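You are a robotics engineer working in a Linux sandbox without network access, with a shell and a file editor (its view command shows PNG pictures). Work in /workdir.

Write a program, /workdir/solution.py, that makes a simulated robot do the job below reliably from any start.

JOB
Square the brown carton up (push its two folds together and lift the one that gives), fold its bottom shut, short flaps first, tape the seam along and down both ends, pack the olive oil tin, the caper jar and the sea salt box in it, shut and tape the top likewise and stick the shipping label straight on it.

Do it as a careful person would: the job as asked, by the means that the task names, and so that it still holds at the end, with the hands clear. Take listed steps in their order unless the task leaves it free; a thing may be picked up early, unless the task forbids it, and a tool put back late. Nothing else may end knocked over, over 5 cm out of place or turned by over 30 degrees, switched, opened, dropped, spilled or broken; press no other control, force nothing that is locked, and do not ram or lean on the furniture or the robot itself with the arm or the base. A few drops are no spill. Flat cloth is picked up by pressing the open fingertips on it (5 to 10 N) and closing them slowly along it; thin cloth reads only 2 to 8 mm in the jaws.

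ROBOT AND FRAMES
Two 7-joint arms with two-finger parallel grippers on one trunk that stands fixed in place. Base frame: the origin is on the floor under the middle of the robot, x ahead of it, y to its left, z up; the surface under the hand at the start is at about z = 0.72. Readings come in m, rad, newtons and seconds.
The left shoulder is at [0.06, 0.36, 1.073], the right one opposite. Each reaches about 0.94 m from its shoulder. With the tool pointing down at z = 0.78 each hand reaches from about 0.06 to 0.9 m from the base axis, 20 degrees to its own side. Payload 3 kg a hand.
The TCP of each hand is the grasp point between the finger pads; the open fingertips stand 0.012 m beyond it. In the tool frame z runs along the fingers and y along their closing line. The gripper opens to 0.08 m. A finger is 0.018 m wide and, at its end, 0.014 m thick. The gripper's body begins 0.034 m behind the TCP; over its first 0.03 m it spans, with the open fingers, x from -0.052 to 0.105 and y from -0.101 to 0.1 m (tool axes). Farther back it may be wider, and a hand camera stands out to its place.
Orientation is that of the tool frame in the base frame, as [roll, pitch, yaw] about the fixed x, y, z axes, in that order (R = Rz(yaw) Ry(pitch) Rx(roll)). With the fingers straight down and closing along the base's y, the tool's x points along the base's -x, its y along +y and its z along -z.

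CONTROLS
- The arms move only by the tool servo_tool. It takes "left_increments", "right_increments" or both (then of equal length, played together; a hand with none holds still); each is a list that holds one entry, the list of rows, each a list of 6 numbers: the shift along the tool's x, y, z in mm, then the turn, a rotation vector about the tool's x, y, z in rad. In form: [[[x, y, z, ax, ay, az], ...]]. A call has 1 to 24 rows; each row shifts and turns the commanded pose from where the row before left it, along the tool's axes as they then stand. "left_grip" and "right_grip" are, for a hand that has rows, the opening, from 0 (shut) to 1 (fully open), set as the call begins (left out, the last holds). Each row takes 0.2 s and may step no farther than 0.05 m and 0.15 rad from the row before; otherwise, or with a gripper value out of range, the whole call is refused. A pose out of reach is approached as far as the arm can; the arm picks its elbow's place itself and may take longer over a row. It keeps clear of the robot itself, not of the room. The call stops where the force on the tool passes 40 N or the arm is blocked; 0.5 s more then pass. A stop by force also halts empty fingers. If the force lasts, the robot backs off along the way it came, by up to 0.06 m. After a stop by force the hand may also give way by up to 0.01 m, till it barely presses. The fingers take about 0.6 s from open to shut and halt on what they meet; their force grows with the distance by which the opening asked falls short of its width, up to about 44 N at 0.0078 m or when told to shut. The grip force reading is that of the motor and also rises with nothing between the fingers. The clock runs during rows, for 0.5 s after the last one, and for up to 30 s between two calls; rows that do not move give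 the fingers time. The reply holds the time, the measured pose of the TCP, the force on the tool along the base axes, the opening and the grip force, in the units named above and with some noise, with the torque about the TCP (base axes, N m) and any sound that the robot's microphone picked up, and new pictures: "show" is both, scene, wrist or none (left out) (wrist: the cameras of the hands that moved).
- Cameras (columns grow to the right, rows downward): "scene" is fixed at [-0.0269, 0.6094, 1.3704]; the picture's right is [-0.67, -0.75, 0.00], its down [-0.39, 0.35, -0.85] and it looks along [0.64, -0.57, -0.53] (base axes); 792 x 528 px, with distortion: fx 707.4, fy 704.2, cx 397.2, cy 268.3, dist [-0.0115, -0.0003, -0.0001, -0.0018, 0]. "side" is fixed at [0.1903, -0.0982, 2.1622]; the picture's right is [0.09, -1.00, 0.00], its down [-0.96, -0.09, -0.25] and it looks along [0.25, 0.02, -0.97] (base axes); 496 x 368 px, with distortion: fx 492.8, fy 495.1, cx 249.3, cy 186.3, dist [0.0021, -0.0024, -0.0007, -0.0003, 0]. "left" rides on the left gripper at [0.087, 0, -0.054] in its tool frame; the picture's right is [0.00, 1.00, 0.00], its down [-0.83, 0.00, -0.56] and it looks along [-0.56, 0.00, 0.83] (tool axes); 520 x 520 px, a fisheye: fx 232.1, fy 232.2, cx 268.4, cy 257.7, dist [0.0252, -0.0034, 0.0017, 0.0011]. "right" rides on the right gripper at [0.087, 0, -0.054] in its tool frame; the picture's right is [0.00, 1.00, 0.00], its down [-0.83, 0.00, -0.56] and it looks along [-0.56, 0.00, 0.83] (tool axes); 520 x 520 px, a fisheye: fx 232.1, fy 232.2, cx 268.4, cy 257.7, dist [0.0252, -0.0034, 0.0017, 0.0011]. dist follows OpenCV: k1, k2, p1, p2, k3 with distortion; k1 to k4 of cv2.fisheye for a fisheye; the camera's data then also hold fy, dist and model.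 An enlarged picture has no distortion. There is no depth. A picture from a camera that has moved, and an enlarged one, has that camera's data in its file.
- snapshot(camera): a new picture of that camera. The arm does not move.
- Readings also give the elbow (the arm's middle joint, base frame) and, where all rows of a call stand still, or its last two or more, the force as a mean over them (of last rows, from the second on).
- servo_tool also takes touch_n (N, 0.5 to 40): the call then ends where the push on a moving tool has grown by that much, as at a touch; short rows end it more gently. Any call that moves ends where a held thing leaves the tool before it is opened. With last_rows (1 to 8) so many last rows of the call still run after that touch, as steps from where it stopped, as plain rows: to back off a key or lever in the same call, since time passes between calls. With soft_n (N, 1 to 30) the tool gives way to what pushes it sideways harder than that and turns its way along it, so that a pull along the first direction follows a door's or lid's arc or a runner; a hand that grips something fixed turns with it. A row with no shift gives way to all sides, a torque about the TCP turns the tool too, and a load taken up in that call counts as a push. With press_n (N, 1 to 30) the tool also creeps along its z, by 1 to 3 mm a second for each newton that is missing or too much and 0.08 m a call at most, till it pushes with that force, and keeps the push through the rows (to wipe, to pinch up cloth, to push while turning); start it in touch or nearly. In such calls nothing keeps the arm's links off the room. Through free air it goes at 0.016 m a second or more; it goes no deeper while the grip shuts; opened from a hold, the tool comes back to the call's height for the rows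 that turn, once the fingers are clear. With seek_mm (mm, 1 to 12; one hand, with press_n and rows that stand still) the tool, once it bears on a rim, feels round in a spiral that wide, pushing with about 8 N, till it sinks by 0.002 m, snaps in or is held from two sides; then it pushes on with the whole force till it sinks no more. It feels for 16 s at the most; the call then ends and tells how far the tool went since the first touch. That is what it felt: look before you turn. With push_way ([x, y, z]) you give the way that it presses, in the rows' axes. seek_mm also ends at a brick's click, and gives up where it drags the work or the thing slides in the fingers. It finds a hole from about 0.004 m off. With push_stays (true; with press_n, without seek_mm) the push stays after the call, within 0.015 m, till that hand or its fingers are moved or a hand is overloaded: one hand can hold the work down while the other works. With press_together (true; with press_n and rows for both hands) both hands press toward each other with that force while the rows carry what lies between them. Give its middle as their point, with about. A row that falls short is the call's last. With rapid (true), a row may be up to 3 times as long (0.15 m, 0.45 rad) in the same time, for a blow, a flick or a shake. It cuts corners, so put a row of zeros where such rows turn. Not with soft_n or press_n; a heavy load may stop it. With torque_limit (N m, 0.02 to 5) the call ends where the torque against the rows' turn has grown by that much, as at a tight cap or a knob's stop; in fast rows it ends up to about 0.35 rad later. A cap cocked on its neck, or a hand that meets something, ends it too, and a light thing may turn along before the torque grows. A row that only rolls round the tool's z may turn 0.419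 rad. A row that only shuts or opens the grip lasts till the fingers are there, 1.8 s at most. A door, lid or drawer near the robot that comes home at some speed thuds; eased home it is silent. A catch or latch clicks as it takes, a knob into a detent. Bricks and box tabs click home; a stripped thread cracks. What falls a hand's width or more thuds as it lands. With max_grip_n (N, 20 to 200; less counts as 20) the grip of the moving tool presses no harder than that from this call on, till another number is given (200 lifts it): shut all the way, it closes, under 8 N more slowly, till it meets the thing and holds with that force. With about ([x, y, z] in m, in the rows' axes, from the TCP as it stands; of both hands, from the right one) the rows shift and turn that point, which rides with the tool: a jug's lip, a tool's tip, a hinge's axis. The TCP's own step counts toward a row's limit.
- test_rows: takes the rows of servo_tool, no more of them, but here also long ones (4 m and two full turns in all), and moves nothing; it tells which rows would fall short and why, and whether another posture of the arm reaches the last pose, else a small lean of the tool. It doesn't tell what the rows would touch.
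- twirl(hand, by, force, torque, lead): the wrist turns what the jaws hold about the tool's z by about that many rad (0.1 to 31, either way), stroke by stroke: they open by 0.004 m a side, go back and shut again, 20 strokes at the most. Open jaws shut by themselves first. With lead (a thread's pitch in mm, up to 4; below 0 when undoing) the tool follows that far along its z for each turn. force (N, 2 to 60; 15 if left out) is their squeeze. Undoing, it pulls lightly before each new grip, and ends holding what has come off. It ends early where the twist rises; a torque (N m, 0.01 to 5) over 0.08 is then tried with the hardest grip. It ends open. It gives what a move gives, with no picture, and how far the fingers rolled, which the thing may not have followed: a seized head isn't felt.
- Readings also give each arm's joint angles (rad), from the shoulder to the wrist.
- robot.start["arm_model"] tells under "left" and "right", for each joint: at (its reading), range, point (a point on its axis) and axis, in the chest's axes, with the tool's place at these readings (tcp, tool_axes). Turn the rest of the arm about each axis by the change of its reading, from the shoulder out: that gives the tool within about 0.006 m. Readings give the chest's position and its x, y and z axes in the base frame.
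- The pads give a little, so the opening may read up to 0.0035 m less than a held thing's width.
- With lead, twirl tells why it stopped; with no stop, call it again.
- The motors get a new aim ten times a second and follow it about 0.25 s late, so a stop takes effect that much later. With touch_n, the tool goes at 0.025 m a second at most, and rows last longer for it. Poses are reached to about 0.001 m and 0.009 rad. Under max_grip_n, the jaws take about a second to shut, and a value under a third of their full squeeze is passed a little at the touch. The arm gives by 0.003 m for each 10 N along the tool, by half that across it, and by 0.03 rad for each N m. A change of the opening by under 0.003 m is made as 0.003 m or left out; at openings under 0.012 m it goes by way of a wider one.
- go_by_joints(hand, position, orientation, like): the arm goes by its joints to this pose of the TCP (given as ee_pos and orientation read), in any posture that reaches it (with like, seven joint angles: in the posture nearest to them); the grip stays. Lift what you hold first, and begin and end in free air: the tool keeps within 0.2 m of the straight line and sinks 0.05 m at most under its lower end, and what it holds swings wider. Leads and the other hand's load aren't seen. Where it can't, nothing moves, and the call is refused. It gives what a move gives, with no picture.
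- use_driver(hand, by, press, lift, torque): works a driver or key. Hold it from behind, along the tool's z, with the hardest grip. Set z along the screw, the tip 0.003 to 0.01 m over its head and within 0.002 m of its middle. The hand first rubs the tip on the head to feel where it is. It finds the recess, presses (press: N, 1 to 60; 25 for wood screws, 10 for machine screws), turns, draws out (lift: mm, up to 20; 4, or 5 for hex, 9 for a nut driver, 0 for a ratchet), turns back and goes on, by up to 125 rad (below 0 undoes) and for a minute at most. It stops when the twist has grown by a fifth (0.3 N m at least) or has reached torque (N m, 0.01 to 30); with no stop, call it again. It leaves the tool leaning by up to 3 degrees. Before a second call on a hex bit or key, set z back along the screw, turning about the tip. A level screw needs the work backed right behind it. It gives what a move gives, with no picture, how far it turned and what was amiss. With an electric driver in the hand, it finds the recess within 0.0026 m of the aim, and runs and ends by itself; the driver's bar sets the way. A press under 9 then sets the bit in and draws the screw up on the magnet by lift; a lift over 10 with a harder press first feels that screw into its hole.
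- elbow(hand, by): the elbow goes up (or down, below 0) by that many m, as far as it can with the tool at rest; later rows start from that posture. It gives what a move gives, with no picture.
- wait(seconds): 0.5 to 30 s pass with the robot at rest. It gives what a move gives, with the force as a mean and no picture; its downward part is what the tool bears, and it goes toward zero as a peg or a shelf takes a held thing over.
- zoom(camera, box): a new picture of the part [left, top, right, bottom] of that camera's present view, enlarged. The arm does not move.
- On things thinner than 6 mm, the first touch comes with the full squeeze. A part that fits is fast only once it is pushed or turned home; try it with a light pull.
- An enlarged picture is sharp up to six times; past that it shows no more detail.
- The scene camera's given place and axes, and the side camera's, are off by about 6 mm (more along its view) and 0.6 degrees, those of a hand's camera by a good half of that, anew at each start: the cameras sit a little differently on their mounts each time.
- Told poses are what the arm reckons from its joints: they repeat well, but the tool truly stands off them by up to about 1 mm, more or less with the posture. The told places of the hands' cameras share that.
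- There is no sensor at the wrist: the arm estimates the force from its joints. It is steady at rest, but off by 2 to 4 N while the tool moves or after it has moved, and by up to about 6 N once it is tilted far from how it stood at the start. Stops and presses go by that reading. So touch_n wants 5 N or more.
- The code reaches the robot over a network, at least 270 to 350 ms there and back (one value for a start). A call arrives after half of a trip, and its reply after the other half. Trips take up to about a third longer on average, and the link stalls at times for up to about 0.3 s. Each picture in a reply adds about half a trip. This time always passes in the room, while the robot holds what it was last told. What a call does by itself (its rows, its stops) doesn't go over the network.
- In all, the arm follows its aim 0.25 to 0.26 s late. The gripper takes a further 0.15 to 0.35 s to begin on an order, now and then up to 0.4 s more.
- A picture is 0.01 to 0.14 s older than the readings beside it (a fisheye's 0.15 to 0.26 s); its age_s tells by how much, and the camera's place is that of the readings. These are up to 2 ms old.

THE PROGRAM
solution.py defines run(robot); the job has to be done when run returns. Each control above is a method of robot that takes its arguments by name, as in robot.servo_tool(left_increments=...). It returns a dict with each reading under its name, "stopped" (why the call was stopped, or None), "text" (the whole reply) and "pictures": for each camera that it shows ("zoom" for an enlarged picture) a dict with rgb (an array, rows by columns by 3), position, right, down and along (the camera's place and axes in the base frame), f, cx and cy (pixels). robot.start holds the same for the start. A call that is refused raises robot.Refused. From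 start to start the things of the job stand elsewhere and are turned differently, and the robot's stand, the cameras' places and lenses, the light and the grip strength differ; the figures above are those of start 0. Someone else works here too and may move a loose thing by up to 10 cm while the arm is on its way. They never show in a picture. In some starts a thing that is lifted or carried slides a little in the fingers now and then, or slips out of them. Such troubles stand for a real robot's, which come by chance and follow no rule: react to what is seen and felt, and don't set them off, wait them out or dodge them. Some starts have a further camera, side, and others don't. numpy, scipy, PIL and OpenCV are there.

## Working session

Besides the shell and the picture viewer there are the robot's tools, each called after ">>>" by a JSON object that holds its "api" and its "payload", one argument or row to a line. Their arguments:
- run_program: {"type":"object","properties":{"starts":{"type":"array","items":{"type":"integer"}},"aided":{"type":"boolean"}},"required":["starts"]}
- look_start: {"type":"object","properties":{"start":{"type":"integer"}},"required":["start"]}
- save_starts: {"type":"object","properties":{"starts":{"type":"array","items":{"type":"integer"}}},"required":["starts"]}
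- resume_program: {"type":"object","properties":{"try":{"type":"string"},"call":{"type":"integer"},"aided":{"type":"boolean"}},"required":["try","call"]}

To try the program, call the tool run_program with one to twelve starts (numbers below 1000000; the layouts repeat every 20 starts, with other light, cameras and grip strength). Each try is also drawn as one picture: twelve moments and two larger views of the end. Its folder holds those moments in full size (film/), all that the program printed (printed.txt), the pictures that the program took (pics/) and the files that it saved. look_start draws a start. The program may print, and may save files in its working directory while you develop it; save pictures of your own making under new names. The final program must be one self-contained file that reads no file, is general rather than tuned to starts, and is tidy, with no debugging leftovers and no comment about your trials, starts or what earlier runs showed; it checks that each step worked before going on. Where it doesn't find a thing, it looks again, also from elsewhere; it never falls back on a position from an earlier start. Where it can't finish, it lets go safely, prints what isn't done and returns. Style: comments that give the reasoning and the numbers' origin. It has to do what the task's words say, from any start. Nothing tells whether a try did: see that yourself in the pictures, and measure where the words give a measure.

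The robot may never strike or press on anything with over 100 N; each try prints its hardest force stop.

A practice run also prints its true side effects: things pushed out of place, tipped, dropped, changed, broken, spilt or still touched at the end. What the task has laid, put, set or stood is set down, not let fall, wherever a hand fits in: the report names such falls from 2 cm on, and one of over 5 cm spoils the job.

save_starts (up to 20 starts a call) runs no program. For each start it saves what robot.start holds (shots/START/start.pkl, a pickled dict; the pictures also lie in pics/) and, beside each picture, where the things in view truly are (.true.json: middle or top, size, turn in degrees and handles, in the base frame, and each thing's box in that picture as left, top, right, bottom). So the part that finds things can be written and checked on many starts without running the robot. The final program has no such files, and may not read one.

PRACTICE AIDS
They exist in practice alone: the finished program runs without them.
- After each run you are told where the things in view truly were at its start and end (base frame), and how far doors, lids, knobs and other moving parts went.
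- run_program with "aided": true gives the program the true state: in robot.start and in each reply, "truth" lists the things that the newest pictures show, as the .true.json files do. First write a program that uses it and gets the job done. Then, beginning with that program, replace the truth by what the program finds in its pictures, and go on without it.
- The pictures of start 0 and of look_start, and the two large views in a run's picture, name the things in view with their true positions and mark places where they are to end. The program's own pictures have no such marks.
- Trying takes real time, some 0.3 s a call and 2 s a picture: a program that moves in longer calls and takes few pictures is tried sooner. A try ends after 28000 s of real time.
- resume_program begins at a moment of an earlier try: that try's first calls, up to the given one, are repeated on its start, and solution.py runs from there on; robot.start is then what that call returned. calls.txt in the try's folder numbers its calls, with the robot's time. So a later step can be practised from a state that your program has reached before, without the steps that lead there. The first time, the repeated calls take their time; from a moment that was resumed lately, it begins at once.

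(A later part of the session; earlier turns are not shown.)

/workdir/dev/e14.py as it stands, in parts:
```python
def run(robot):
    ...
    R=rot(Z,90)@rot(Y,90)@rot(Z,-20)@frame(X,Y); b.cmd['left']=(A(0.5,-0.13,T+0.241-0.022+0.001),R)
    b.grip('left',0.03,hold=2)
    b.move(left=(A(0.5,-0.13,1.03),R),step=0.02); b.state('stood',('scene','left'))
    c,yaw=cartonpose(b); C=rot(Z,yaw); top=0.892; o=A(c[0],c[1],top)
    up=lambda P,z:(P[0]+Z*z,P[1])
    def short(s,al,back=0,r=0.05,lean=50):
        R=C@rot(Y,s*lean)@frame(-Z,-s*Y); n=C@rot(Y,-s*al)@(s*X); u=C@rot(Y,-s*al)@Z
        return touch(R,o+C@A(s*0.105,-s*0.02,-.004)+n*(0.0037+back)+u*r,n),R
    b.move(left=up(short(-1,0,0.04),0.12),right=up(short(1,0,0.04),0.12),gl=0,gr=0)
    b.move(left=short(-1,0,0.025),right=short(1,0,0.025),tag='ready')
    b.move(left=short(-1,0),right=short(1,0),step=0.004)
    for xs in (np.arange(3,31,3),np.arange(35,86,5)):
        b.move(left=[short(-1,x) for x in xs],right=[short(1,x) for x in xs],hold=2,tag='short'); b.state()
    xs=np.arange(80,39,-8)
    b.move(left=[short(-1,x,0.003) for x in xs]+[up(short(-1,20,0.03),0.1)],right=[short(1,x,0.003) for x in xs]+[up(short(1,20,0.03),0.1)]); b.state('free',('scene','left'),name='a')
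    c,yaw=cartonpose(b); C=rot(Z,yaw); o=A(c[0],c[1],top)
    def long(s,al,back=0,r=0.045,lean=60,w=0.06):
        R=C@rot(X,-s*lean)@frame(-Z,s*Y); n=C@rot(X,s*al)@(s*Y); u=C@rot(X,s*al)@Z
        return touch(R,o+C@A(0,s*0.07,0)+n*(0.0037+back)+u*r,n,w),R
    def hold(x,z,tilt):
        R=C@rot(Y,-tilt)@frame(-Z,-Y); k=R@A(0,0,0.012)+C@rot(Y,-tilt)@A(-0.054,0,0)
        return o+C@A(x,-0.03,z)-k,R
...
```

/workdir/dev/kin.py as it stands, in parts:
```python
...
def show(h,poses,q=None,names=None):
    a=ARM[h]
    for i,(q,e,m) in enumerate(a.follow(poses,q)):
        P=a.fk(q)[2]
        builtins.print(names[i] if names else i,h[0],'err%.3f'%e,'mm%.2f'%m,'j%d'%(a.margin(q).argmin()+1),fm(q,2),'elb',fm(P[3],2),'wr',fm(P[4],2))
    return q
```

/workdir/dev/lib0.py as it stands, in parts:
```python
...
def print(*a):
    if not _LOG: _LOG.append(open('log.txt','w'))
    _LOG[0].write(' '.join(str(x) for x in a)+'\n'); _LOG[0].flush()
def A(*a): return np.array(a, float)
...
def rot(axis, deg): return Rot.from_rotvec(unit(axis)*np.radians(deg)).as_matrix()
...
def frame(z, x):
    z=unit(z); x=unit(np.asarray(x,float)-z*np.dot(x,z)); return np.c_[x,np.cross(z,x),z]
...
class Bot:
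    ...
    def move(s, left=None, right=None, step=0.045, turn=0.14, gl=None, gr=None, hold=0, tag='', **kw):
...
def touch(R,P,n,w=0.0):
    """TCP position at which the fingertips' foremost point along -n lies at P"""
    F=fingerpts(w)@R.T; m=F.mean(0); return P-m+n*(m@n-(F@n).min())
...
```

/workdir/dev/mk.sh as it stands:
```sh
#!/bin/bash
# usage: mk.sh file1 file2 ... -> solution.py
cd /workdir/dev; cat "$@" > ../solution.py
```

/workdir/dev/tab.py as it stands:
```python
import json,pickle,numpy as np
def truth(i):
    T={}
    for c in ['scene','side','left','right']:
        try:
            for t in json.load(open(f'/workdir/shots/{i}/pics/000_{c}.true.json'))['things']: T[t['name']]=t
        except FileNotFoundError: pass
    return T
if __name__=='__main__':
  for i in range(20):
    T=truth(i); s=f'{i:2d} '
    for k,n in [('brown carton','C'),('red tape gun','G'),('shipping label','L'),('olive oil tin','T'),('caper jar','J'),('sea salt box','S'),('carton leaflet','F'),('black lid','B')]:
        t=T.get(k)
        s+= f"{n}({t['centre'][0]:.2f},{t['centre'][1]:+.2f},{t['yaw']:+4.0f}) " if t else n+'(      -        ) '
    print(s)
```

View /workdir/start0/pics/000_scene.png

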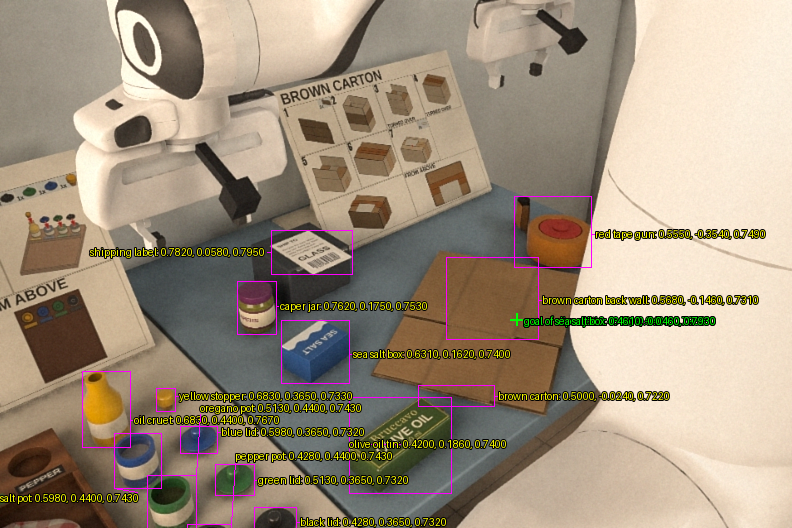

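```bash
cd /workdir; python3 dev/tab.py; ls runs; ls runs/020_start5; cat runs/020_start5/log.txt; cat dev/col.py; cat dev/kin.py
```

```text
 0 C(0.50,-0.02, -61) G(0.56,-0.35, +11) L(0.78,+0.06, -89) T(0.42,+0.19, -87) J(0.76,+0.17,-163) S(0.63,+0.16,+100) F(      -        ) B(0.43,+0.36, -90) 
 1 C(0.52,-0.13,-102) G(      -        ) L(0.71,-0.04, -76) T(0.45,+0.08,-110) J(0.76,+0.09, +89) S(0.61,+0.11, -26) F(      -        ) B(0.43,+0.27, -90) 
 2 C(0.53,-0.03, -72) G(      -        ) L(0.75,+0.07, -87) T(0.48,+0.25,  +9) J(0.59,+0.16, -26) S(0.83,+0.20,+160) F(      -        ) B(      -        ) 
 3 C(0.48,-0.21, -63) G(      -        ) L(0.73,-0.12, -98) T(0.47,+0.11, +25) J(0.48,-0.02,+133) S(0.79,+0.01, -42) F(      -        ) B(      -        ) 
 4 C(0.55,-0.03, -95) G(      -        ) L(0.70,+0.08, -69) T(0.42,+0.14,-178) J(0.36,+0.24,+135) S(0.58,+0.16, -43) F(      -        ) B(0.38,+0.36, -90) 
 5 C(0.52,-0.12, -90) G(      -        ) L(0.74,-0.04, -90) T(0.42,+0.16, -38) J(0.60,+0.14, -19) S(0.76,+0.09, -99) F(      -        ) B(0.43,+0.27, -90) 
 6 C(0.48,-0.04, -91) G(0.54,-0.37,  +9) L(0.72,-0.04,-111) T(0.47,+0.21,-140) J(0.59,+0.12,+103) S(0.72,+0.19,+168) F(      -        ) B(0.43,+0.36, -90) 
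 7 C(0.42,-0.16, -95) G(0.49,-0.52,  +9) L(0.71,-0.05,-113) T(0.40,+0.05,-157) J(0.59,-0.02,-117) S(0.64,+0.08,-107) F(      -        ) B(      -        ) 
 8 C(0.48,-0.05, -98) G(      -        ) L(0.66,-0.01,-108) T(0.33,+0.14,-129) J(0.47,+0.14, -36) S(0.61,+0.12, +12) F(      -        ) B(      -        ) 
 9 C(0.47,-0.23, -90) G(0.50,-0.58, +10) L(0.69,-0.14, -90) T(0.47,+0.07, -24) J(0.40,-0.06,+127) S(0.66,+0.04, +92) F(      -        ) B(      -        ) 
10 C(0.37,-0.02, -97) G(      -        ) L(0.61,-0.01, -85) T(0.32,+0.20, -58) J(0.52,+0.25, +34) S(0.53,+0.13,+140) F(      -        ) B(      -        ) 
11 C(0.54,-0.20, -81) G(0.55,-0.51,  +8) L(0.71,-0.05,-101) T(0.41,+0.06, +41) J(0.68,+0.09, -97) S(0.56,+0.04,-124) F(      -        ) B(      -        ) 
12 C(0.41,-0.11,-105) G(      -        ) L(0.61,+0.02, -97) T(0.45,+0.10,  -6) J(0.64,+0.13,-163) S(0.41,+0.23, +17) F(      -        ) B(      -        ) 
13 C(0.47,-0.09, -77) G(0.59,-0.42, +11) L(0.70,-0.04, -78) T(0.43,+0.14, +78) J(0.62,+0.17,-176) S(0.52,+0.12, -82) F(      -        ) B(      -        ) 
14 C(0.48,-0.12, -90) G(0.48,-0.46, +11) L(0.67,-0.01, -77) T(0.39,+0.14, -69) J(0.31,-0.00,+151) S(0.62,+0.13, +62) F(0.76,-0.35, -91) B(      -        ) 
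15 C(0.55,-0.06,-105) G(      -        ) L(0.75,-0.16, -70) T(0.54,+0.18,-160) J(0.68,+0.10,+161) S(0.84,+0.06,-172) F(      -        ) B(0.48,+0.27, -90) 
16 C(0.45,-0.23, -87) G(      -        ) L(0.67,-0.08,-110) T(0.40,-0.02, -57) J(0.52,-0.05, -48) S(0.55,+0.04, +94) F(      -        ) B(0.38,+0.17, -90) 
17 C(0.49,-0.20,-123) G(0.48,-0.51, +10) L(0.74,-0.06, -85) T(0.38,+0.04,-125) J(0.54,-0.01, +19) S(0.65,+0.04,-102) F(      -        ) B(      -        ) 
18 C(0.42,-0.12, -92) G(      -        ) L(0.65,-0.03, -95) T(0.37,+0.08, +61) J(0.51,+0.09, +38) S(0.62,+0.09,-162) F(0.79,-0.33, -91) B(      -        ) 
19 C(0.55,-0.13, -88) G(0.59,-0.46,  +8) L(0.76,-0.11,-107) T(0.51,+0.08,-105) J(0.62,+0.12,-128) S(0.77,+0.12,+164) F(      -        ) B(      -        ) 
002_start2
003_start0
004_start5
005_start5
006_start5
007_start6
008_start6
009_start6
010_start6
011_start6
012_start5
013_start5
014_start5
015_start5
016_start5
017_start5
018_start5
019_start5
020_start5
a_left.json
a_left.png
a_scene.json
a_scene.png
b_scene.json
b_scene.png
c_scene.json
c_scene.png
calls.txt
d005_scene.json
d005_scene.png
d015_scene.json
d015_scene.png
d040_scene.json
d040_scene.png
d065_scene.json
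d065_scene.png
d088_scene.json
d088_scene.png
e_scene.json
e_scene.png
f_scene.json
f_scene.png
film
film.png
log.txt
pics
printed.txt
solution.py
   [stood] C(453,-257,841) yaw0.0 tilt90 kw=117.1 lw=62.9 rw=62.9 
    ['right hand out of reach, approached as far as the arm can: row 13 (row 13: the arm is stretched; short by 0.015 m and 0.07 rad)']
#6 ready l p(333,-173,945) e(-0,-0,-0) a0.3 F(2.7,-3.6,-0.4) o0.0
#6 ready r p(637,-214,946) e(0,-1,-0) a0.1 F(2.1,-1.4,0.3) o0.0
#8 short l p(386,-174,942) e(-4,-0,0) a0.3 F(-6.4,-1.6,-1.8) o0.0
#8 short r p(582,-214,943) e(3,-1,1) a0.4 F(9.2,-2.5,1.6) o0.0
   [] C(452,-258,842) yaw-6.0 tilt90 kbf=-6.3 kw=110.7 fbf=-6.5 ftf=1.3 lbf=23.8 lw=69.3 rbf=23.3 rw=69.3 
#10 short l p(411,-176,920) e(-8,-3,7) a0.8 F(-14.2,2.0,13.9) o0.0
#10 short r p(557,-214,921) e(7,-1,8) a1.1 F(14.6,-3.9,16.1) o0.0
   [] C(465,-264,841) yaw-7.0 tilt90 kbf=-11.6 kw=98.4 fbf=-11.8 ftf=1.6 lbf=62.7 lw=81.6 rbf=62.2 rw=81.6 
   [free] C(469,-264,841) yaw-5.0 tilt90 kbf=-1.5 kw=96.8 fbf=-1.5 ftf=1.1 lbf=31.7 lw=83.2 rbf=34.6 rw=83.2 
#15 B l p(493,-90,943) e(-0,-0,-0) a0.3 F(2.2,-1.8,1.8) o59.8
#18 A1 r p(469,-223,950) e(1,-0,2) a0.5 F(0.7,-0.6,5.6) o79.4
#19 A2 r p(483,-223,942) e(1,0,0) a0.4 F(0.8,-3.0,4.0) o79.7
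   [] C(463,-265,841) yaw-8.0 tilt90 kbf=-1.5 ktf=1.7 kw=95.3 fbf=-2.5 lbf=51.4 lw=84.7 rbf=31.5 rw=84.7 
  STOP stopped in row 12 (right hand): the force on the tool passed its limit at 46 N (the readings ar
#21 A3 r p(484,-222,924) e(0,0,0) a0.0 F(-2.6,-2.2,1.1) o80.0
   [] C(464,-266,841) yaw-7.0 tilt90 kbf=-1.5 ktf=1.3 kw=97.4 fbf=-1.6 ftf=-0.6 lbf=32.5 lw=82.6 rbf=28.1 rw=82.6 
#23 5 l p(490,-110,942) e(-1,0,-1) a0.3 F(3.6,-1.1,0.2) o59.8
   [] C(464,-269,841) yaw-6.0 tilt90 kbf=-0.9 ktf=1.3 kw=97.4 fbf=-1.6 lbf=32.4 lw=82.6 rbf=28.1 rw=82.6 
#25 15 l p(490,-119,942) e(-0,0,-1) a0.3 F(3.0,-0.7,1.6) o59.8
   [] C(466,-277,841) yaw-5.0 tilt90 kbf=-0.9 ktf=1.2 kw=97.4 fbf=-1.6 lbf=32.4 lw=82.6 rbf=28.1 rw=82.6 
#27 40 l p(488,-138,935) e(-0,0,-1) a0.3 F(3.0,-1.8,1.9) o59.8
   [] C(464,-298,841) yaw-5.0 tilt90 kbf=-0.9 ktf=0.9 kw=97.4 fbf=-1.6 lbf=32.4 lw=82.6 rbf=28.1 rw=82.6 
#29 65 l p(488,-150,924) e(-0,0,-1) a0.3 F(1.7,0.2,1.3) o59.8
   [] C(463,-308,841) yaw-5.0 tilt90 kbf=-0.9 ktf=0.8 kw=97.4 fbf=-1.6 lbf=32.4 lw=82.6 rbf=28.1 rw=82.6 
#31 88 l p(488,-157,910) e(1,1,-1) a0.3 F(2.3,0.8,1.0) o59.8
   [] C(462,-316,841) yaw-5.0 tilt90 kbf=-0.9 ktf=0.7 kw=97.4 fbf=-1.6 ftf=0.6 lbf=32.3 lw=82.6 rbf=28.1 rw=82.6 
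   [Aout] C(462,-316,841) yaw-5.0 tilt90 kbf=-0.9 ktf=0.7 kw=97.4 fbf=-1.6 lbf=32.3 lw=82.6 rbf=28.1 rw=82.6 
  STOP stopped in row 24 (right hand): the force on the tool passed its limit at 41 N (the readings ar
#36 2nd r p(486,-231,929) e(0,0,0) a0.0 F(0.4,-1.5,4.7) o60.2
   [shut] C(463,-315,841) yaw-5.0 tilt90 kbf=-0.9 ktf=1.8 kw=97.3 fbf=-2.1 lbf=36.2 lw=82.7 rbf=28.5 rw=82.7 
import numpy as np, itertools
from kin import *
def boxpts(lo,hi,s=0.006):
    g=[np.linspace(a,b,max(2,int(np.ceil((b-a)/s))+1)) for a,b in zip(lo,hi)]
    P=np.stack(np.meshgrid(*g,indexing='ij'),-1)
    m=np.zeros(P.shape[:3],bool); m[[0,-1]]=1; m[:,[0,-1]]=1; m[:,:,[0,-1]]=1
    return P[m]
def cyl(r,z0,z1,s=0.008):
    t=np.linspace(0,2*np.pi,int(2*np.pi*r/s),endpoint=False)
    return np.array([[r*np.cos(a),r*np.sin(a),z] for z in np.arange(z0,z1+1e-6,s) for a in t])
def handparts(w=0.0,side=1):
    f=[]
    for s in (1,-1):
        for lo,hi in (((-.009,0,-.008),(.009,.014,.012)),((-.0105,.006,-.022),(.0105,.021,-.008)),((-.0105,.008,-.034),(.0105,.026,-.022))):
            p=boxpts(lo,hi,0.005); p[:,1]=s*(p[:,1]+w/2); f.append(p)
    stick=np.array([A(.035,0,-.115)+t*A(.052,0,.061)+d for t in np.linspace(0,1,14) for d in (A(0,.007,0),A(0,-.007,0),A(.005,0,-.005),A(-.005,0,.005))])
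    b=boxpts((-.03,0,-.155),(.03,.088,-.115),0.008); b[:,1]*=side
    return dict(finger=np.vstack(f),body=np.vstack([boxpts((-.032,-.101,-.1),(.032,.101,-.045)),boxpts((-.024,-.101,-.045),(.024,.101,-.034))]),
      conn=boxpts((-.052,-.02,-.088),(-.03,.02,-.05)),cam=np.vstack([boxpts((.07,-.018,-.075),(.105,.018,-.036)),stick]),wrist=np.vstack([cyl(.045,-.155,-.1),cyl(.055,-.27,-.155),b]))
def sdf(P,box):
    c,R,h=box; d=np.abs((P-c)@R)-h
    return np.linalg.norm(np.maximum(d,0),axis=1)+np.minimum(d.max(1),0)
T=0.72
LL,WW,HH,FL,TH=0.21,0.14,0.101,0.0705,0.0037
def carton(c,yaw,top,ang,foot=True):
    """square carton standing; local x along seam; top = z of long-flap hinges; ang=(+x short,-x short,+y long,-y long) deg inward"""
    C=rot(Z,yaw); B={}; o=A(c[0],c[1],top)
    for n,d,half,ln,dz,a in (('s+',X,LL/2,WW,-.004,ang[0]),('s-',-X,LL/2,WW,-.004,ang[1]),('l+',Y,WW/2,LL,0,ang[2]),('l-',-Y,WW/2,LL,0,ang[3])):
        t=np.cross(Z,d); R=C@np.c_[d,t,Z]; hgt=top-T
        B['w'+n]=(o+C@(d*(half+TH/2))-Z*(hgt/2-dz/2),R,A(TH/2,ln/2,hgt/2+dz/2))
        Rf=R@rot(Y,-a); B[n]=(o+C@(d*half)+Z*dz+Rf@A(TH/2,0,FL/2),Rf,A(TH/2,ln/2-.003,FL/2))
    return B
def clear(parts,p,R,B,skip=()):
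    best=(9,'')
    for k,P in parts.items():
        W=p+P@R.T
        for n,b in B.items():
            if (k,n) in skip: continue
            d=sdf(W,b).min()
            if d<best[0]: best=(d,k+'/'+n)
        if W[:,2].min()-T<best[0]: best=(W[:,2].min()-T,k+'/table')
    return best
import numpy as np, pickle, sys
from scipy.spatial.transform import Rotation as Rot
sys.path.insert(0,'/workdir/dev')
import builtins
from lib0 import A,unit,rot,frame,X,Y,Z,DOWN,down,fm
S=pickle.load(open('/workdir/shots/6/start.pkl','rb'))
CH=np.array([0,0,1.073])
def rodr(a,t):
    K=np.array([[0,-a[2],a[1]],[a[2],0,-a[0]],[-a[1],a[0],0]]); return np.eye(3)+np.sin(t)*K+(1-np.cos(t))*K@K
class Arm:
    def __init__(s,h):
        m=S['arm_model'][h]; s.h=h; s.at=np.array(m['at']); s.lim=np.array(m['range']); s.pt=np.array(m['point'])+CH
        s.ax=np.array([unit(a) for a in m['axis']]); s.tcp=np.array(m['tcp'])+CH; s.R=Rot.from_matrix(np.array(m['tool_axes']).T).as_matrix()
    def fk(s,q):
        R=np.eye(3); t=np.zeros(3); P=[];W=[]
        for i in range(7):
            P.append(R@s.pt[i]+t); W.append(R@s.ax[i])
            Ri=rodr(s.ax[i],q[i]-s.at[i]); t=t+R@(s.pt[i]-Ri@s.pt[i]); R=R@Ri
        return R@s.tcp+t,R@s.R,np.array(P),np.array(W)
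    def ik(s,p,R,q,it=60,null=0.05):
        q=q.copy(); mid=s.lim.mean(1); half=(s.lim[:,1]-s.lim[:,0])/2
        for k in range(it):
            p0,R0,P,W=s.fk(q); e=np.r_[p-p0,0.3*Rot.from_matrix(R@R0.T).as_rotvec()]
            J=np.r_[np.cross(W,p0-P).T,0.3*W.T]
            Ji=J.T@np.linalg.inv(J@J.T+1e-4*np.eye(6))
            g=-null*((q-mid)/half)**5*8 if k<it-8 else np.zeros(7)
            d=Ji@e+(np.eye(7)-Ji@J)@g
            d*=min(1,0.3/ (np.abs(d).max()+1e-9)); q=np.clip(q+d,s.lim[:,0],s.lim[:,1])
            if np.abs(d).max()<1e-4: break
        p0,R0,P,W=s.fk(q)
        return q,np.linalg.norm(p-p0)+0.3*np.linalg.norm(Rot.from_matrix(R@R0.T).as_rotvec())
    def margin(s,q): return np.minimum(q-s.lim[:,0],s.lim[:,1]-q)
    def follow(s,poses,q=None,step=0.04,turn=0.15,it=12):
        """track straight segments, as servo rows do; returns [(q,err,minmargin)] at each pose"""
        q=s.at.copy() if q is None else q; out=[]
        p0,R0=s.fk(q)[:2]
        for p,R in poses:
            rv=Rot.from_matrix(R0.T@R).as_rotvec(); n=int(max(np.linalg.norm(p-p0)/step,np.linalg.norm(rv)/turn))+1; worst=0; mm=9
            for j in range(1,n+1):
                q,e=s.ik(p0+(p-p0)*j/n,R0@Rot.from_rotvec(rv*j/n).as_matrix(),q,it); worst=max(worst,e); mm=min(mm,s.margin(q).min())
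            out.append((q,worst,mm)); p0,R0=p,R
        return out
ARM={h:Arm(h) for h in ('left','right')}
def show(h,poses,q=None,names=None):
    a=ARM[h]
    for i,(q,e,m) in enumerate(a.follow(poses,q)):
        P=a.fk(q)[2]
        builtins.print(names[i] if names else i,h[0],'err%.3f'%e,'mm%.2f'%m,'j%d'%(a.margin(q).argmin()+1),fm(q,2),'elb',fm(P[3],2),'wr',fm(P[4],2))
    return q
```

```bash
cd /workdir; ls runs/002_start2 runs/003_start0 runs/004_start5 | head -80; cat runs/018_start5/log.txt; cat runs/019_start5/log.txt; cat shots/5/pics/*scene*.true.json | head -c 3000
```

```text
runs/002_start2:
calls.txt
film
film.png
gun.png
leafA.png
leafB.png
pics
printed.txt
rz.png
solution.py

runs/003_start0:
calls.txt
film
film.png
g1.json
g1.png
g1z.json
g1z.png
g2z.json
g2z.png
g3z.json
g3z.png
g4z.json
g4z.png
l1z.json
l1z.png
l2z.json
l2z.png
pics
printed.txt
solution.py

runs/004_start5:
a0_scene.json
a0_scene.png
a10_scene.json
a10_scene.png
a20_scene.json
a20_scene.png
a40_scene.json
a40_scene.png
a60_scene.json
a60_scene.png
calls.txt
film
film.png
pics
printed.txt
rel_scene.json
rel_scene.png
solution.py
   [stood] C(412,-121,841) yaw-90.0 tilt90 kw=117.2 lw=62.8 rw=62.8 
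[ 0.476 -0.153  0.841] -90.0
#8 ready l p(456,-0,940) e(-0,1,0) a0.4 F(2.6,-0.7,1.1) o0.0
#8 ready r p(455,-305,940) e(-1,0,-0) a0.4 F(-0.6,-3.1,1.9) o0.0
   [ready] C(412,-121,841) yaw-90.0 tilt90 kw=117.2 ftf=1.3 lw=62.8 rw=62.8 
#10 0 l p(457,-24,940) e(1,2,-0) a0.1 F(2.1,1.0,1.2) o0.0
#10 0 r p(456,-280,940) e(0,-1,0) a0.5 F(-0.8,-1.3,-0.3) o0.0
   [] C(410,-131,842) yaw-90.0 tilt90 kw=116.6 ftf=1.3 lbf=2.5 lw=63.5 rbf=2.5 rw=63.5 
#12 10 l p(457,-34,940) e(1,2,0) a0.2 F(1.6,1.7,0.6) o0.0
#12 10 r p(456,-271,940) e(-0,-1,1) a0.4 F(0.5,-3.2,0.8) o0.0
   [] C(406,-141,843) yaw-91.0 tilt91 kw=102.6 ftf=1.3 lbf=10.3 lw=77.4 rbf=10.1 rw=77.4 
#14 20 l p(457,-42,938) e(1,3,0) a0.1 F(2.2,2.9,0.5) o0.0
#14 20 r p(456,-263,938) e(0,-2,1) a0.3 F(-0.8,-6.4,2.1) o0.0
   [] C(405,-149,842) yaw-91.0 tilt90 kw=93.5 ftf=1.3 lbf=17.2 lw=86.5 rbf=17.7 rw=86.5 
#16 35 l p(457,-56,932) e(1,3,0) a0.1 F(1.1,3.4,1.1) o0.0
#16 35 r p(456,-249,933) e(-0,-2,1) a0.3 F(1.8,-5.6,0.4) o0.0
   [] C(405,-150,842) yaw-91.0 tilt90 kw=91.8 ftf=1.3 lbf=33.2 lw=88.2 rbf=32.5 rw=88.2 
#18 50 l p(456,-85,945) e(1,2,0) a0.2 F(2.1,3.6,0.4) o0.0
#18 50 r p(456,-220,946) e(0,-2,1) a0.5 F(0.4,-5.8,2.9) o0.0
   [] C(404,-157,841) yaw-89.0 tilt90 kw=92.7 ftf=1.2 lbf=43.9 lw=87.3 rbf=50.3 rw=87.3 
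#20 65 l p(457,-94,934) e(1,2,1) a0.3 F(1.0,3.9,2.1) o0.0
#20 65 r p(456,-211,934) e(0,-1,1) a0.3 F(0.7,-4.4,4.6) o0.0
   [] C(404,-156,841) yaw-89.0 tilt90 kw=92.5 ftf=1.0 lbf=59.5 lw=87.5 rbf=63.9 rw=87.5 
#22 80 l p(456,-100,921) e(-0,1,1) a0.2 F(3.9,1.0,4.1) o0.0
#22 80 r p(456,-206,921) e(0,-1,1) a0.2 F(-0.9,-4.7,2.5) o0.0
   [] C(404,-156,841) yaw-89.0 tilt90 kw=92.6 ftf=1.3 lbf=75.0 lw=87.4 rbf=77.7 rw=87.4 
#24 90 l p(456,-102,912) e(0,1,2) a0.3 F(2.2,-2.0,5.3) o0.0
#24 90 r p(456,-204,912) e(0,-0,1) a0.3 F(-0.2,-2.1,3.1) o0.0
   [] C(404,-156,841) yaw-89.0 tilt90 kw=92.6 ftf=1.1 lbf=85.3 lw=87.4 rbf=86.9 rw=87.4 
#26 100 l p(457,-102,902) e(1,1,1) a0.4 F(3.3,-1.5,4.2) o0.0
#26 100 r p(457,-205,906) e(1,-1,5) a1.5 F(-1.7,-4.8,16.1) o0.0
   [] C(405,-156,841) yaw-89.0 tilt90 kw=92.6 lbf=95.8 lw=87.4 rbf=92.0 rw=87.4 
#28 rel l p(457,-90,939) e(1,2,-1) a0.1 F(2.7,0.8,1.0) o0.0
#28 rel r p(456,-214,940) e(0,0,0) a0.3 F(0.8,0.1,1.3) o0.0
   [free] C(403,-155,841) yaw-89.0 tilt90 kw=93.4 ftf=1.1 lbf=51.5 lw=86.6 rbf=58.4 rw=86.6 
   [] C(403,-155,841) yaw-89.0 tilt90 kw=93.4 ftf=1.1 lbf=51.5 lw=86.6 rbf=58.4 rw=86.6 
[ 0.475  -0.1575  0.841 ] -89.0
#2 r r p(557,-286,1104) e(1,0,-1) a0.3 F(-0.1,-2.4,1.3) o80.0
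#3 above l p(348,-159,1050) e(1,0,0) a0.3 F(1.4,-2.6,-1.0) o79.7
#3 above r p(604,-155,1050) e(1,0,0) a0.3 F(0.9,-1.3,0.9) o80.0
#4 ready l p(372,-159,950) e(0,1,0) a0.3 F(2.3,-3.0,-0.8) o79.7
#4 ready r p(579,-156,950) e(1,0,0) a0.4 F(2.1,-1.6,1.0) o80.0
   [ready] C(403,-155,841) yaw-89.0 tilt90 ktf=1.2 kw=93.4 ftf=1.1 lbf=51.5 lw=86.6 rbf=58.4 rw=86.6 
#6 5 l p(391,-159,950) e(-1,-0,-0) a0.3 F(-1.3,-4.5,-0.9) o79.7
#6 5 r p(560,-156,952) e(2,-0,1) a0.4 F(3.5,0.1,1.1) o80.0
   [] C(404,-155,841) yaw-89.0 tilt90 kbf=3.8 ktf=1.2 kw=91.0 fbf=3.3 ftf=1.1 lbf=51.5 lw=89.0 rbf=58.4 rw=89.0 
#8 12 l p(392,-161,952) e(-6,-2,1) a0.6 F(-13.6,-3.9,0.6) o79.7
#8 12 r p(559,-157,954) e(7,-1,3) a0.8 F(13.9,0.5,3.9) o80.0
   [] C(404,-156,841) yaw-89.0 tilt90 kbf=4.9 ktf=1.2 kw=90.3 fbf=4.3 ftf=1.2 lbf=51.6 lw=89.6 rbf=58.3 rw=89.6 
#10 20 l p(391,-164,951) e(-15,-5,1) a0.9 F(-30.4,-3.9,1.7) o79.7
#10 20 r p(557,-159,956) e(13,-2,6) a1.4 F(33.5,0.1,5.1) o80.0
   [] C(402,-156,841) yaw-89.0 tilt90 kbf=5.0 ktf=0.9 kw=90.3 fbf=4.5 ftf=2.0 lbf=51.8 lw=89.7 rbf=58.3 rw=89.7 
  STOP stopped in row 3 (right hand): the force on the tool passed its limit at 43 N (the readings are
#12 30 l p(391,-165,952) e(0,0,0) a0.0 F(-1.3,-3.8,1.0) o79.7
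#12 30 r p(557,-160,957) e(0,0,0) a0.0 F(3.4,-1.4,2.0) o80.0
   [] C(402,-155,841) yaw-89.0 tilt90 kbf=4.7 ktf=1.0 kw=90.2 fbf=4.3 ftf=1.4 lbf=51.9 lw=89.8 rbf=55.2 rw=89.8 
  STOP stopped in row 2 (right hand): the force on the tool passed its limit at 49 N (the readings are
#14 45 l p(388,-168,949) e(0,0,0) a0.0 F(-1.7,-2.1,0.0) o79.7
#14 45 r p(555,-161,957) e(0,0,0) a0.0 F(3.5,-1.6,2.0) o80.0
   [] C(401,-158,841) yaw-90.0 tilt90 kbf=4.7 ktf=0.9 kw=90.2 fbf=4.3 ftf=1.1 lbf=51.8 lw=89.8 rbf=55.0 rw=89.8 
  STOP stopped in row 2 (right hand): the force on the tool passed its limit at 49 N (the readings are
#16 60 l p(390,-171,944) e(0,0,0) a0.0 F(-2.4,-2.2,-0.6) o79.7
#16 60 r p(557,-164,955) e(0,0,0) a0.0 F(8.3,-4.2,2.3) o80.0
   [] C(402,-158,841) yaw-90.0 tilt90 kbf=4.7 ktf=1.1 kw=90.2 fbf=4.3 ftf=0.8 lbf=51.9 lw=89.8 rbf=55.0 rw=89.8 
  STOP stopped in row 2 (left hand): the force on the tool passed its limit at 49 N (the readings are 
#18 75 l p(387,-174,940) e(0,0,0) a0.0 F(-4.9,-1.6,1.5) o79.7
#18 75 r p(555,-164,954) e(0,0,0) a0.0 F(5.6,-1.3,1.6) o80.0
   [] C(400,-158,841) yaw-90.0 tilt90 kbf=4.7 ktf=1.1 kw=90.2 fbf=4.3 ftf=0.8 lbf=51.8 lw=89.8 rbf=55.0 rw=89.8 
  STOP stopped in row 2 (right hand): the force on the tool passed its limit at 61 N (the readings are
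#20 88 l p(387,-176,933) e(0,0,0) a0.0 F(-3.2,-2.4,-0.3) o79.7
#20 88 r p(555,-165,950) e(0,0,0) a0.0 F(6.5,-0.6,3.5) o80.0
   [] C(402,-158,841) yaw-90.0 tilt89 kbf=4.6 ktf=1.4 kw=90.2 fbf=4.3 ftf=0.9 lbf=51.9 lw=89.8 rbf=55.0 rw=89.8 
  STOP stopped in row 2 (right hand): the force on the tool passed its limit at 48 N (the readings are
#22 rel l p(387,-177,929) e(0,0,0) a0.0 F(-1.7,-3.1,-0.4) o79.7
#22 rel r p(556,-165,948) e(0,0,0) a0.0 F(4.6,-2.0,2.9) o80.0
   [free] C(403,-158,841) yaw-90.0 tilt90 kbf=0.8 ktf=1.4 kw=92.9 fbf=0.9 lbf=51.5 lw=87.1 rbf=54.6 rw=87.1 
{"time_s": 0.0, "things": [{"name": "brown carton", "centre": [0.518, -0.125, 0.722], "size": [0.21, 0.101, 0.004], "yaw": -90.0, "tilt": 0, "foot_top_z": [0.72, 0.723]}, {"name": "olive oil tin", "centre": [0.422, 0.16, 0.74], "size": [0.133, 0.054, 0.04], "yaw": -38.0, "tilt": 0, "foot_top_z": [0.72, 0.76], "box": [223, 206, 296, 252]}, {"name": "brown carton inside", "top": [0.473, -0.125, 0.793], "size": [0.198, 0.128], "yaw": -90.0}, {"name": "caper jar", "centre": [0.596, 0.136, 0.753], "size": [0.052, 0.052, 0.065], "yaw": -19.0, "tilt": 0, "foot_top_z": [0.72, 0.785], "box": [341, 197, 370, 239]}, {"name": "sea salt box", "centre": [0.755, 0.088, 0.74], "size": [0.08, 0.054, 0.04], "yaw": -99.0, "tilt": 0, "foot_top_z": [0.72, 0.76], "box": [430, 205, 460, 238]}, {"name": "shipping label", "centre": [0.743, -0.045, 0.795], "size": [0.076, 0.114, 0.0], "yaw": -90.0, "tilt": 0, "foot_top_z": [0.794, 0.796], "box": [429, 229, 503, 267]}, {"name": "brown carton back top flap", "centre": [0.604, -0.265, 0.731], "handles": [[0.631, -0.265, 0.731]], "moves": "turns", "axis": [0.0, 1.0, 0.0], "pivot": [0.569, -0.265, 0.731], "now": 0.0, "shut_open": [90.0, 0.0], "box": [379, 334, 465, 450]}, {"name": "brown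 carton back wall", "centre": [0.518, -0.265, 0.731], "moves": "turns", "axis": [-1.0, 0.0, 0.0], "pivot": [0.518, -0.37, 0.729], "now": 178.0, "shut_open": [90.0, 0.0], "box": [314, 340, 416, 469]}, {"name": "brown carton front top flap", "centre": [0.604, -0.125, 0.722], "handles": [[0.632, -0.125, 0.722]], "moves": "turns", "axis": [0.0, -1.0, 0.0], "pivot": [0.569, -0.125, 0.722], "now": 0.0, "shut_open": [90.0, 0.0], "box": [379, 281, 420, 341]}, {"name": "green lid", "centre": [0.513, 0.265, 0.732], "size": [0.044, 0.044, 0.025], "yaw": -90.0, "tilt": 0, "foot_top_z": [0.72, 0.745], "box": [291, 189, 306, 205]}, {"name": "brown carton right top flap", "centre": [0.6, -0.3, 0.724], "handles": [[0.628, -0.3, 0.724]], "moves": "turns", "axis": [0.0, -1.0, 0.03], "pivot": [0.565, -0.3, 0.724], "now": -0.0, "shut_open": [90.0, 0.0], "box": [416, 440, 462, 452]}, {"name": "brown carton left top flap", "centre": [0.6, -0.09, 0.728], "handles": [[0.628, -0.09, 0.728]], "moves": "turns", "axis": [0.0, 1.0, -0.03], "pivot": [0.565, -0.09, 0.728], "now": 0.0, "shut_open": [90.0, 0.0], "box": [357, 279, 419, 340]}, {"name": "blue lid", "centre": [0.598, 0.265, 0.732], "size": [0.044, 0.044, 0.025], "yaw": -90.0, "tilt": 0, "foot_top_z": [0.72, 0.745], "box": [336, 188, 354, 199]}, {"name": "brown carton right wall", "centre": [0.518, -0.3, 0.724], "moves": "turns", "axis": [-1.0, 0.0, 0.0], "pivot": [0.518, -0.23, 0.723], "now": 2.0, "shut_open": [90.0, 0.0], "box": [343, 454, 413, 470]}, {"name": "brown carton left wall", "centre": [0.518, -0.09, 0.728], "moves": "turns", "axis": [-1.0, 0.0, 0.0], "pivot": [0.518, -0.16, 0.729], "now": 2.0, "shut_open": [90.0, 0.0], "box": [302, 285, 376, 351]}, {"name": "black lid", "centre": [0.428, 0.265, 0.732],
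```

View /workdir/runs/002_start2/leafA.png

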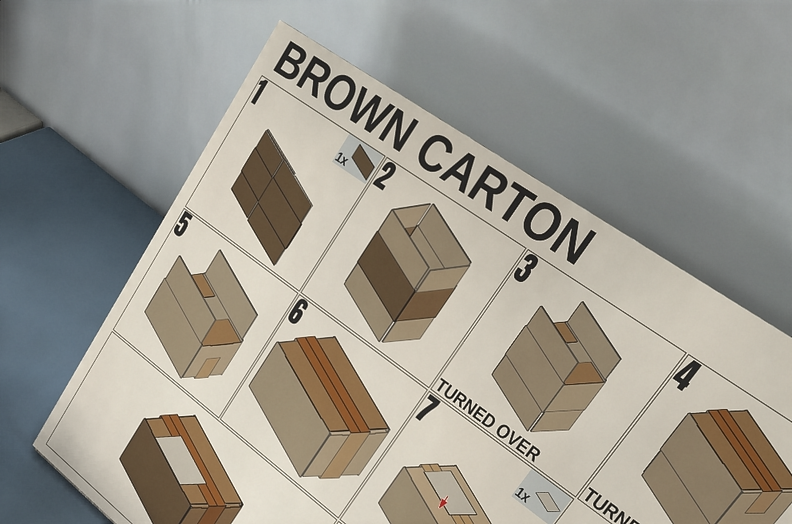

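View /workdir/runs/002_start2/leafB.png

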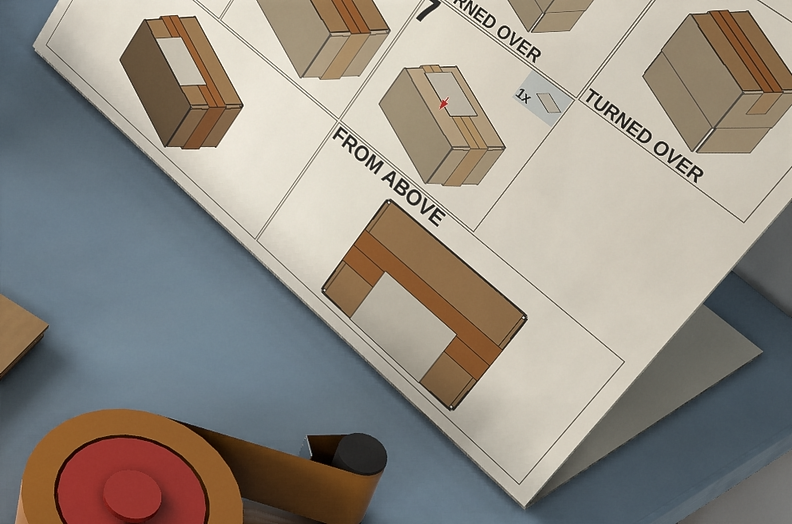

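View /workdir/runs/002_start2/gun.png

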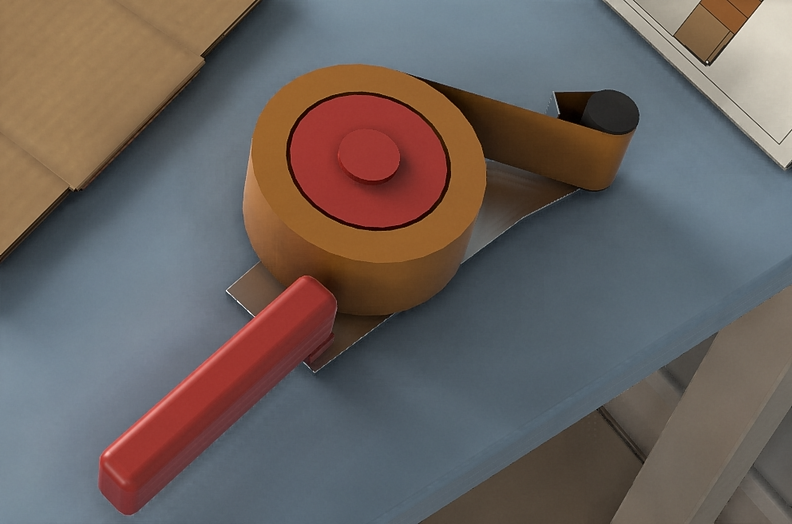

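```bash
cd /workdir/dev; cat > /tmp/k.py <<'E'
from kin import *
from lib0 import touch
C=np.eye(3); o=A(0.484,-0.193,0.892)
def short(s,al,cs,back=0,r=0.05,lean=50):
    R=C@rot(Y,s*lean)@frame(-Z,cs*Y); n=C@rot(Y,-s*al)@(s*X); u=C@rot(Y,-s*al)@Z
    return touch(R,o+C@A(s*0.105,cs*0.02,-.004)+n*(0.0037+back)+u*r,n),R
for h,s in (('left',-1),('right',1)):
  for cs in (1,-1):
    print(h,cs)
    p=short(s,0,cs,0.04)
    show(h,[(p[0]+Z*0.12,frame(-Z,cs*Y-0.01*X)),p,short(s,45,cs),short(s,90,cs)])
E
python3 /tmp/k.py 2>&1 || (cp /tmp/k.py . && python3 k.py; rm k.py)
```

```text
Traceback (most recent call last):
  File "/tmp/k.py", line 1, in <module>
    from kin import *
ModuleNotFoundError: No module named 'kin'
left 1
0 l err0.000 mm0.60 j4 (0.59,0.16,0.56,1.91,-0.09,1.10,-0.37) elb (0.13,0.26,1.37) wr (0.28,-0.09,1.27)
1 l err0.000 mm0.90 j4 (0.90,0.30,0.42,2.14,-1.32,0.99,0.66) elb (0.14,0.21,1.35) wr (0.19,-0.10,1.12)
2 l err0.000 mm0.92 j4 (0.83,0.39,0.33,2.04,-1.40,0.90,0.60) elb (0.17,0.20,1.34) wr (0.28,-0.10,1.11)
3 l err0.000 mm1.03 j4 (0.83,0.45,0.30,2.01,-1.46,0.87,0.63) elb (0.18,0.19,1.32) wr (0.29,-0.10,1.08)
left -1
0 l err0.192 mm0.00 j7 (1.12,0.25,0.03,1.76,-0.01,1.14,2.08) elb (0.13,0.22,1.36) wr (0.28,-0.13,1.27)
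1 l err0.204 mm0.00 j2 (2.58,1.73,-1.58,2.01,1.23,0.96,2.08) elb (-0.16,0.12,1.02) wr (0.11,-0.15,1.04)
2 l err0.062 mm0.00 j2 (2.38,1.73,-1.54,1.91,1.26,0.84,2.08) elb (-0.11,0.09,1.02) wr (0.20,-0.16,1.02)
3 l err0.045 mm0.00 j2 (2.33,1.73,-1.49,1.88,1.27,0.79,2.08) elb (-0.10,0.08,1.02) wr (0.22,-0.16,0.99)
right 1
0 r err0.000 mm0.25 j7 (0.55,0.23,-0.27,1.79,0.07,1.13,1.82) elb (0.20,-0.30,1.36) wr (0.57,-0.20,1.27)
1 r err0.000 mm0.31 j7 (0.42,1.22,-0.62,0.56,0.69,2.33,1.72) elb (0.37,-0.27,1.12) wr (0.75,-0.19,1.15)
2 r err0.000 mm0.51 j7 (0.93,0.95,-0.97,1.40,0.69,2.07,1.44) elb (0.29,-0.17,1.22) wr (0.67,-0.16,1.13)
3 r err0.000 mm0.68 j7 (1.01,0.98,-1.02,1.50,0.73,2.02,1.39) elb (0.27,-0.16,1.21) wr (0.65,-0.16,1.11)
right -1
0 r err0.000 mm1.05 j4 (0.07,0.19,0.18,1.84,-0.04,1.11,-1.29) elb (0.20,-0.33,1.37) wr (0.57,-0.24,1.27)
1 r err0.000 mm0.69 j2 (0.10,1.04,0.18,0.80,0.06,2.16,-1.30) elb (0.37,-0.31,1.16) wr (0.75,-0.24,1.14)
2 r err0.000 mm0.86 j2 (0.06,0.66,0.19,1.50,0.09,1.84,-1.32) elb (0.32,-0.33,1.27) wr (0.67,-0.23,1.13)
3 r err0.000 mm1.09 j2 (0.06,0.63,0.19,1.61,0.09,1.76,-1.33) elb (0.31,-0.33,1.28) wr (0.65,-0.23,1.11)
```

```bash
cd /workdir/dev; python3 - <<'E'
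s=open('e14.py').read()
s=s.replace("frame(-Z,-s*Y); n=C@rot(Y,-s*al)","frame(-Z,Y); n=C@rot(Y,-s*al)").replace("A(s*0.105,-s*0.02,-.004)","A(s*0.105,0.02,-.004)")
s=s.replace("np.arange(35,86,5)","np.r_[np.arange(35,96,5)]").replace("xs=np.arange(80,39,-8)","xs=np.arange(88,39,-8)")
s=s.replace("    b.move(left=up(short(-1,0,0.04),0.12),right=up(short(1,0,0.04),0.12),gl=0,gr=0)","    b.move(left=up(short(-1,0,0.04),0.12),right=up(short(1,0,0.03,lean=30),0.1),gl=0,gr=0)")
open('e15.py','w').write(s)
E
./mk.sh lib0.py e15.py
```

```text
(no output)
```

>>> {"api": "resume_program", "payload": {
  "try": "014_start5",
  "call": 27,
  "aided": true
}}

```text
start 5: the program crashed; ended at 100 s after 19 calls; force stops 0; side effects: none; picture: runs/021_start5/film.png
truly, at the start (base frame, m): brown carton middle [0.518, -0.125, 0.722], turned -90.0 degrees; olive oil tin middle [0.422, 0.16, 0.74], turned -38.0 degrees; brown carton inside top [0.473, -0.125, 0.793], turned -90.0 degrees; caper jar middle [0.596, 0.136, 0.753], turned -19.0 degrees; sea salt box middle [0.755, 0.088, 0.74], turned -99.0 degrees; shipping label middle [0.743, -0.045, 0.795], turned -90.0 degrees; brown carton back top flap middle [0.604, -0.265, 0.731], turned to 0.0 degrees (shut 90.0, open 0.0); brown carton back wall middle [0.518, -0.265, 0.731], turned to 178.0 degrees (shut 90.0, open 0.0); brown carton front top flap middle [0.604, -0.125, 0.722], turned to 0.0 degrees (shut 90.0, open 0.0); green lid middle [0.513, 0.265, 0.732], turned -90.0 degrees; brown carton right top flap middle [0.6, -0.3, 0.724], turned to -0.0 degrees (shut 90.0, open 0.0); brown carton left top flap middle [0.6, -0.09, 0.728], turned to 0.0 degrees (shut 90.0, open 0.0); blue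 lid middle [0.598, 0.265, 0.732], turned -90.0 degrees; brown carton right wall middle [0.518, -0.3, 0.724], turned to 2.0 degrees (shut 90.0, open 0.0); brown carton left wall middle [0.518, -0.09, 0.728], turned to 2.0 degrees (shut 90.0, open 0.0); black lid middle [0.428, 0.265, 0.732], turned -90.0 degrees
truly, at the end (base frame, m): brown carton middle [0.478, -0.266, 0.841], turned 1.0 degrees; olive oil tin middle [0.422, 0.16, 0.74], turned -38.0 degrees; brown carton inside top [0.477, -0.194, 0.886], turned 1.0 degrees; caper jar middle [0.596, 0.136, 0.753], turned -19.0 degrees; sea salt box middle [0.755, 0.088, 0.74], turned -99.0 degrees; shipping label middle [0.743, -0.045, 0.795], turned -90.0 degrees; brown carton back bottom flap middle [0.485, -0.122, 0.928], turned to -0.1 degrees (shut 90.0, open 0.0); brown carton back wall middle [0.485, -0.122, 0.841], turned to 93.7 degrees (shut 90.0, open 0.0); brown carton right bottom flap middle [0.562, -0.192, 0.913], turned to 46.9 degrees (shut 90.0, open 0.0); brown carton left bottom flap middle [0.403, -0.197, 0.91], turned to 52.4 degrees (shut 90.0, open 0.0); brown carton front bottom flap middle [0.478, -0.266, 0.928], turned to -0.3 degrees (shut 90.0, open 0.0); brown carton left wall middle [0.375, -0.195, 0.841], turned to 86.3 degrees (shut 90.0, open 0.0); brown carton right wall middle [0.588, -0.193, 0.841], turned to 86.3 degrees (shut 90.0, open 0.0); brown carton back top flap middle [0.485, -0.123, 0.755], turned to 0.5 degrees (shut 90.0, open 0.0); brown carton left top flap middle [0.375, -0.195, 0.759], turned to 0.0 degrees (shut 90.0, open 0.0); brown carton right top flap middle [0.588, -0.193, 0.759], turned to -0.0 degrees (shut 90.0, open 0.0)
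truly, parts that move: brown carton back top flap turns from 90 (shut) to 0 (open) degrees: 0 at the start, 0 to 0.5 on the way, 0.5 at the end; brown carton back wall turns from 90 (shut) to 0 (open) degrees: 178 at the start, 91.3 to 178 on the way, 93.7 at the end; brown carton front top flap turns from 90 (shut) to 0 (open) degrees: 0 at the start, 0 to 1.3 on the way, 1 at the end; brown carton right top flap turns from 90 (shut) to 0 (open) degrees: -0 at the start, -0 to -0 on the way, -0 at the end; brown carton left top flap turns from 90 (shut) to 0 (open) degrees: 0 at the start, 0 to 0 on the way, 0 at the end; brown carton right wall turns from 90 (shut) to 0 (open) degrees: 2 at the start, 2 to 88.7 on the way, 86.3 at the end; brown carton left wall turns from 90 (shut) to 0 (open) degrees: 2 at the start, 2 to 88.7 on the way, 86.3 at the end; brown carton back bottom flap turns from 90 (shut) to 0 (open) degrees: -0 at the start, -0.1 to -0 on the way, -0.1 at the end
Traceback (most recent call last):
  File "solution.py", line 157, in run
    b.move(right=hold(-0.06,0.026,20),step=0.005,tag='A1'); b.move(right=hold(-0.046,0.02,20),step=0.004,tag='A2'); b.state(name='b')
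    ~~~~~~^^^^^^^^^^^^^^^^^^^^^^^^^^^^^^^^^^^^^^^^^^^^^^^^
  File "solution.py", line 58, in move
    r=s.take(s.r.servo_tool(**args))
             ~~~~~~~~~~~~~~^^^^^^^^
Refused: row 1 steps farther than a row can; nothing moved
```

```bash
cd /workdir; dev/L; dev/M 3 520 '*_scene'
```

```text
/workdir/runs/021_start5
   [stood] C(453,-257,841) yaw0.0 tilt90 kw=117.1 lw=62.9 rw=62.9 
#6 ready l p(333,-172,946) e(0,1,0) a0.4 F(2.3,-4.0,-1.8) o0.0
#6 ready r p(637,-172,946) e(1,1,0) a0.1 F(1.7,-0.4,1.2) o0.0
#8 short l p(388,-172,942) e(-2,1,-0) a0.3 F(-3.8,-4.0,-0.5) o0.0
#8 short r p(581,-173,943) e(2,-0,1) a0.2 F(7.2,-0.7,1.3) o0.0
   [] C(476,-264,842) yaw-1.0 tilt88 kw=93.4 ftf=1.3 lbf=31.1 lw=86.6 rbf=28.0 rw=86.6 
#10 short l p(420,-172,909) e(-1,1,2) a0.3 F(-2.0,-3.1,3.2) o0.0
#10 short r p(549,-173,908) e(1,0,2) a0.4 F(4.1,0.2,5.5) o0.0
   [] C(482,-267,841) yaw0.0 tilt90 kw=91.3 ftf=1.1 lbf=88.2 lw=88.7 rbf=89.1 rw=88.7 
   [free] C(478,-266,841) yaw1.0 tilt90 kw=93.7 ftf=1.0 lbf=52.4 lw=86.3 rbf=46.9 rw=86.3 
#15 B l p(480,-89,941) e(0,1,-2) a0.3 F(2.1,-0.9,1.9) o59.8
    ['right hand out of reach, approached as far as the arm can: row 8 (row 8: joint 7 at its end (1 is at the shoulder); short by 0.007 m and 0.14 rad)']
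    ['right hand out of reach, approached as far as the arm can: row 1 (row 1: joint 7 at its end (1 is at the shoulder); short by 0.009 m and 0.14 rad)']
    return self._answer()
           ~~~~~~~~~~~~^^
Refused: row 1 steps farther than a row can; nothing moved
```

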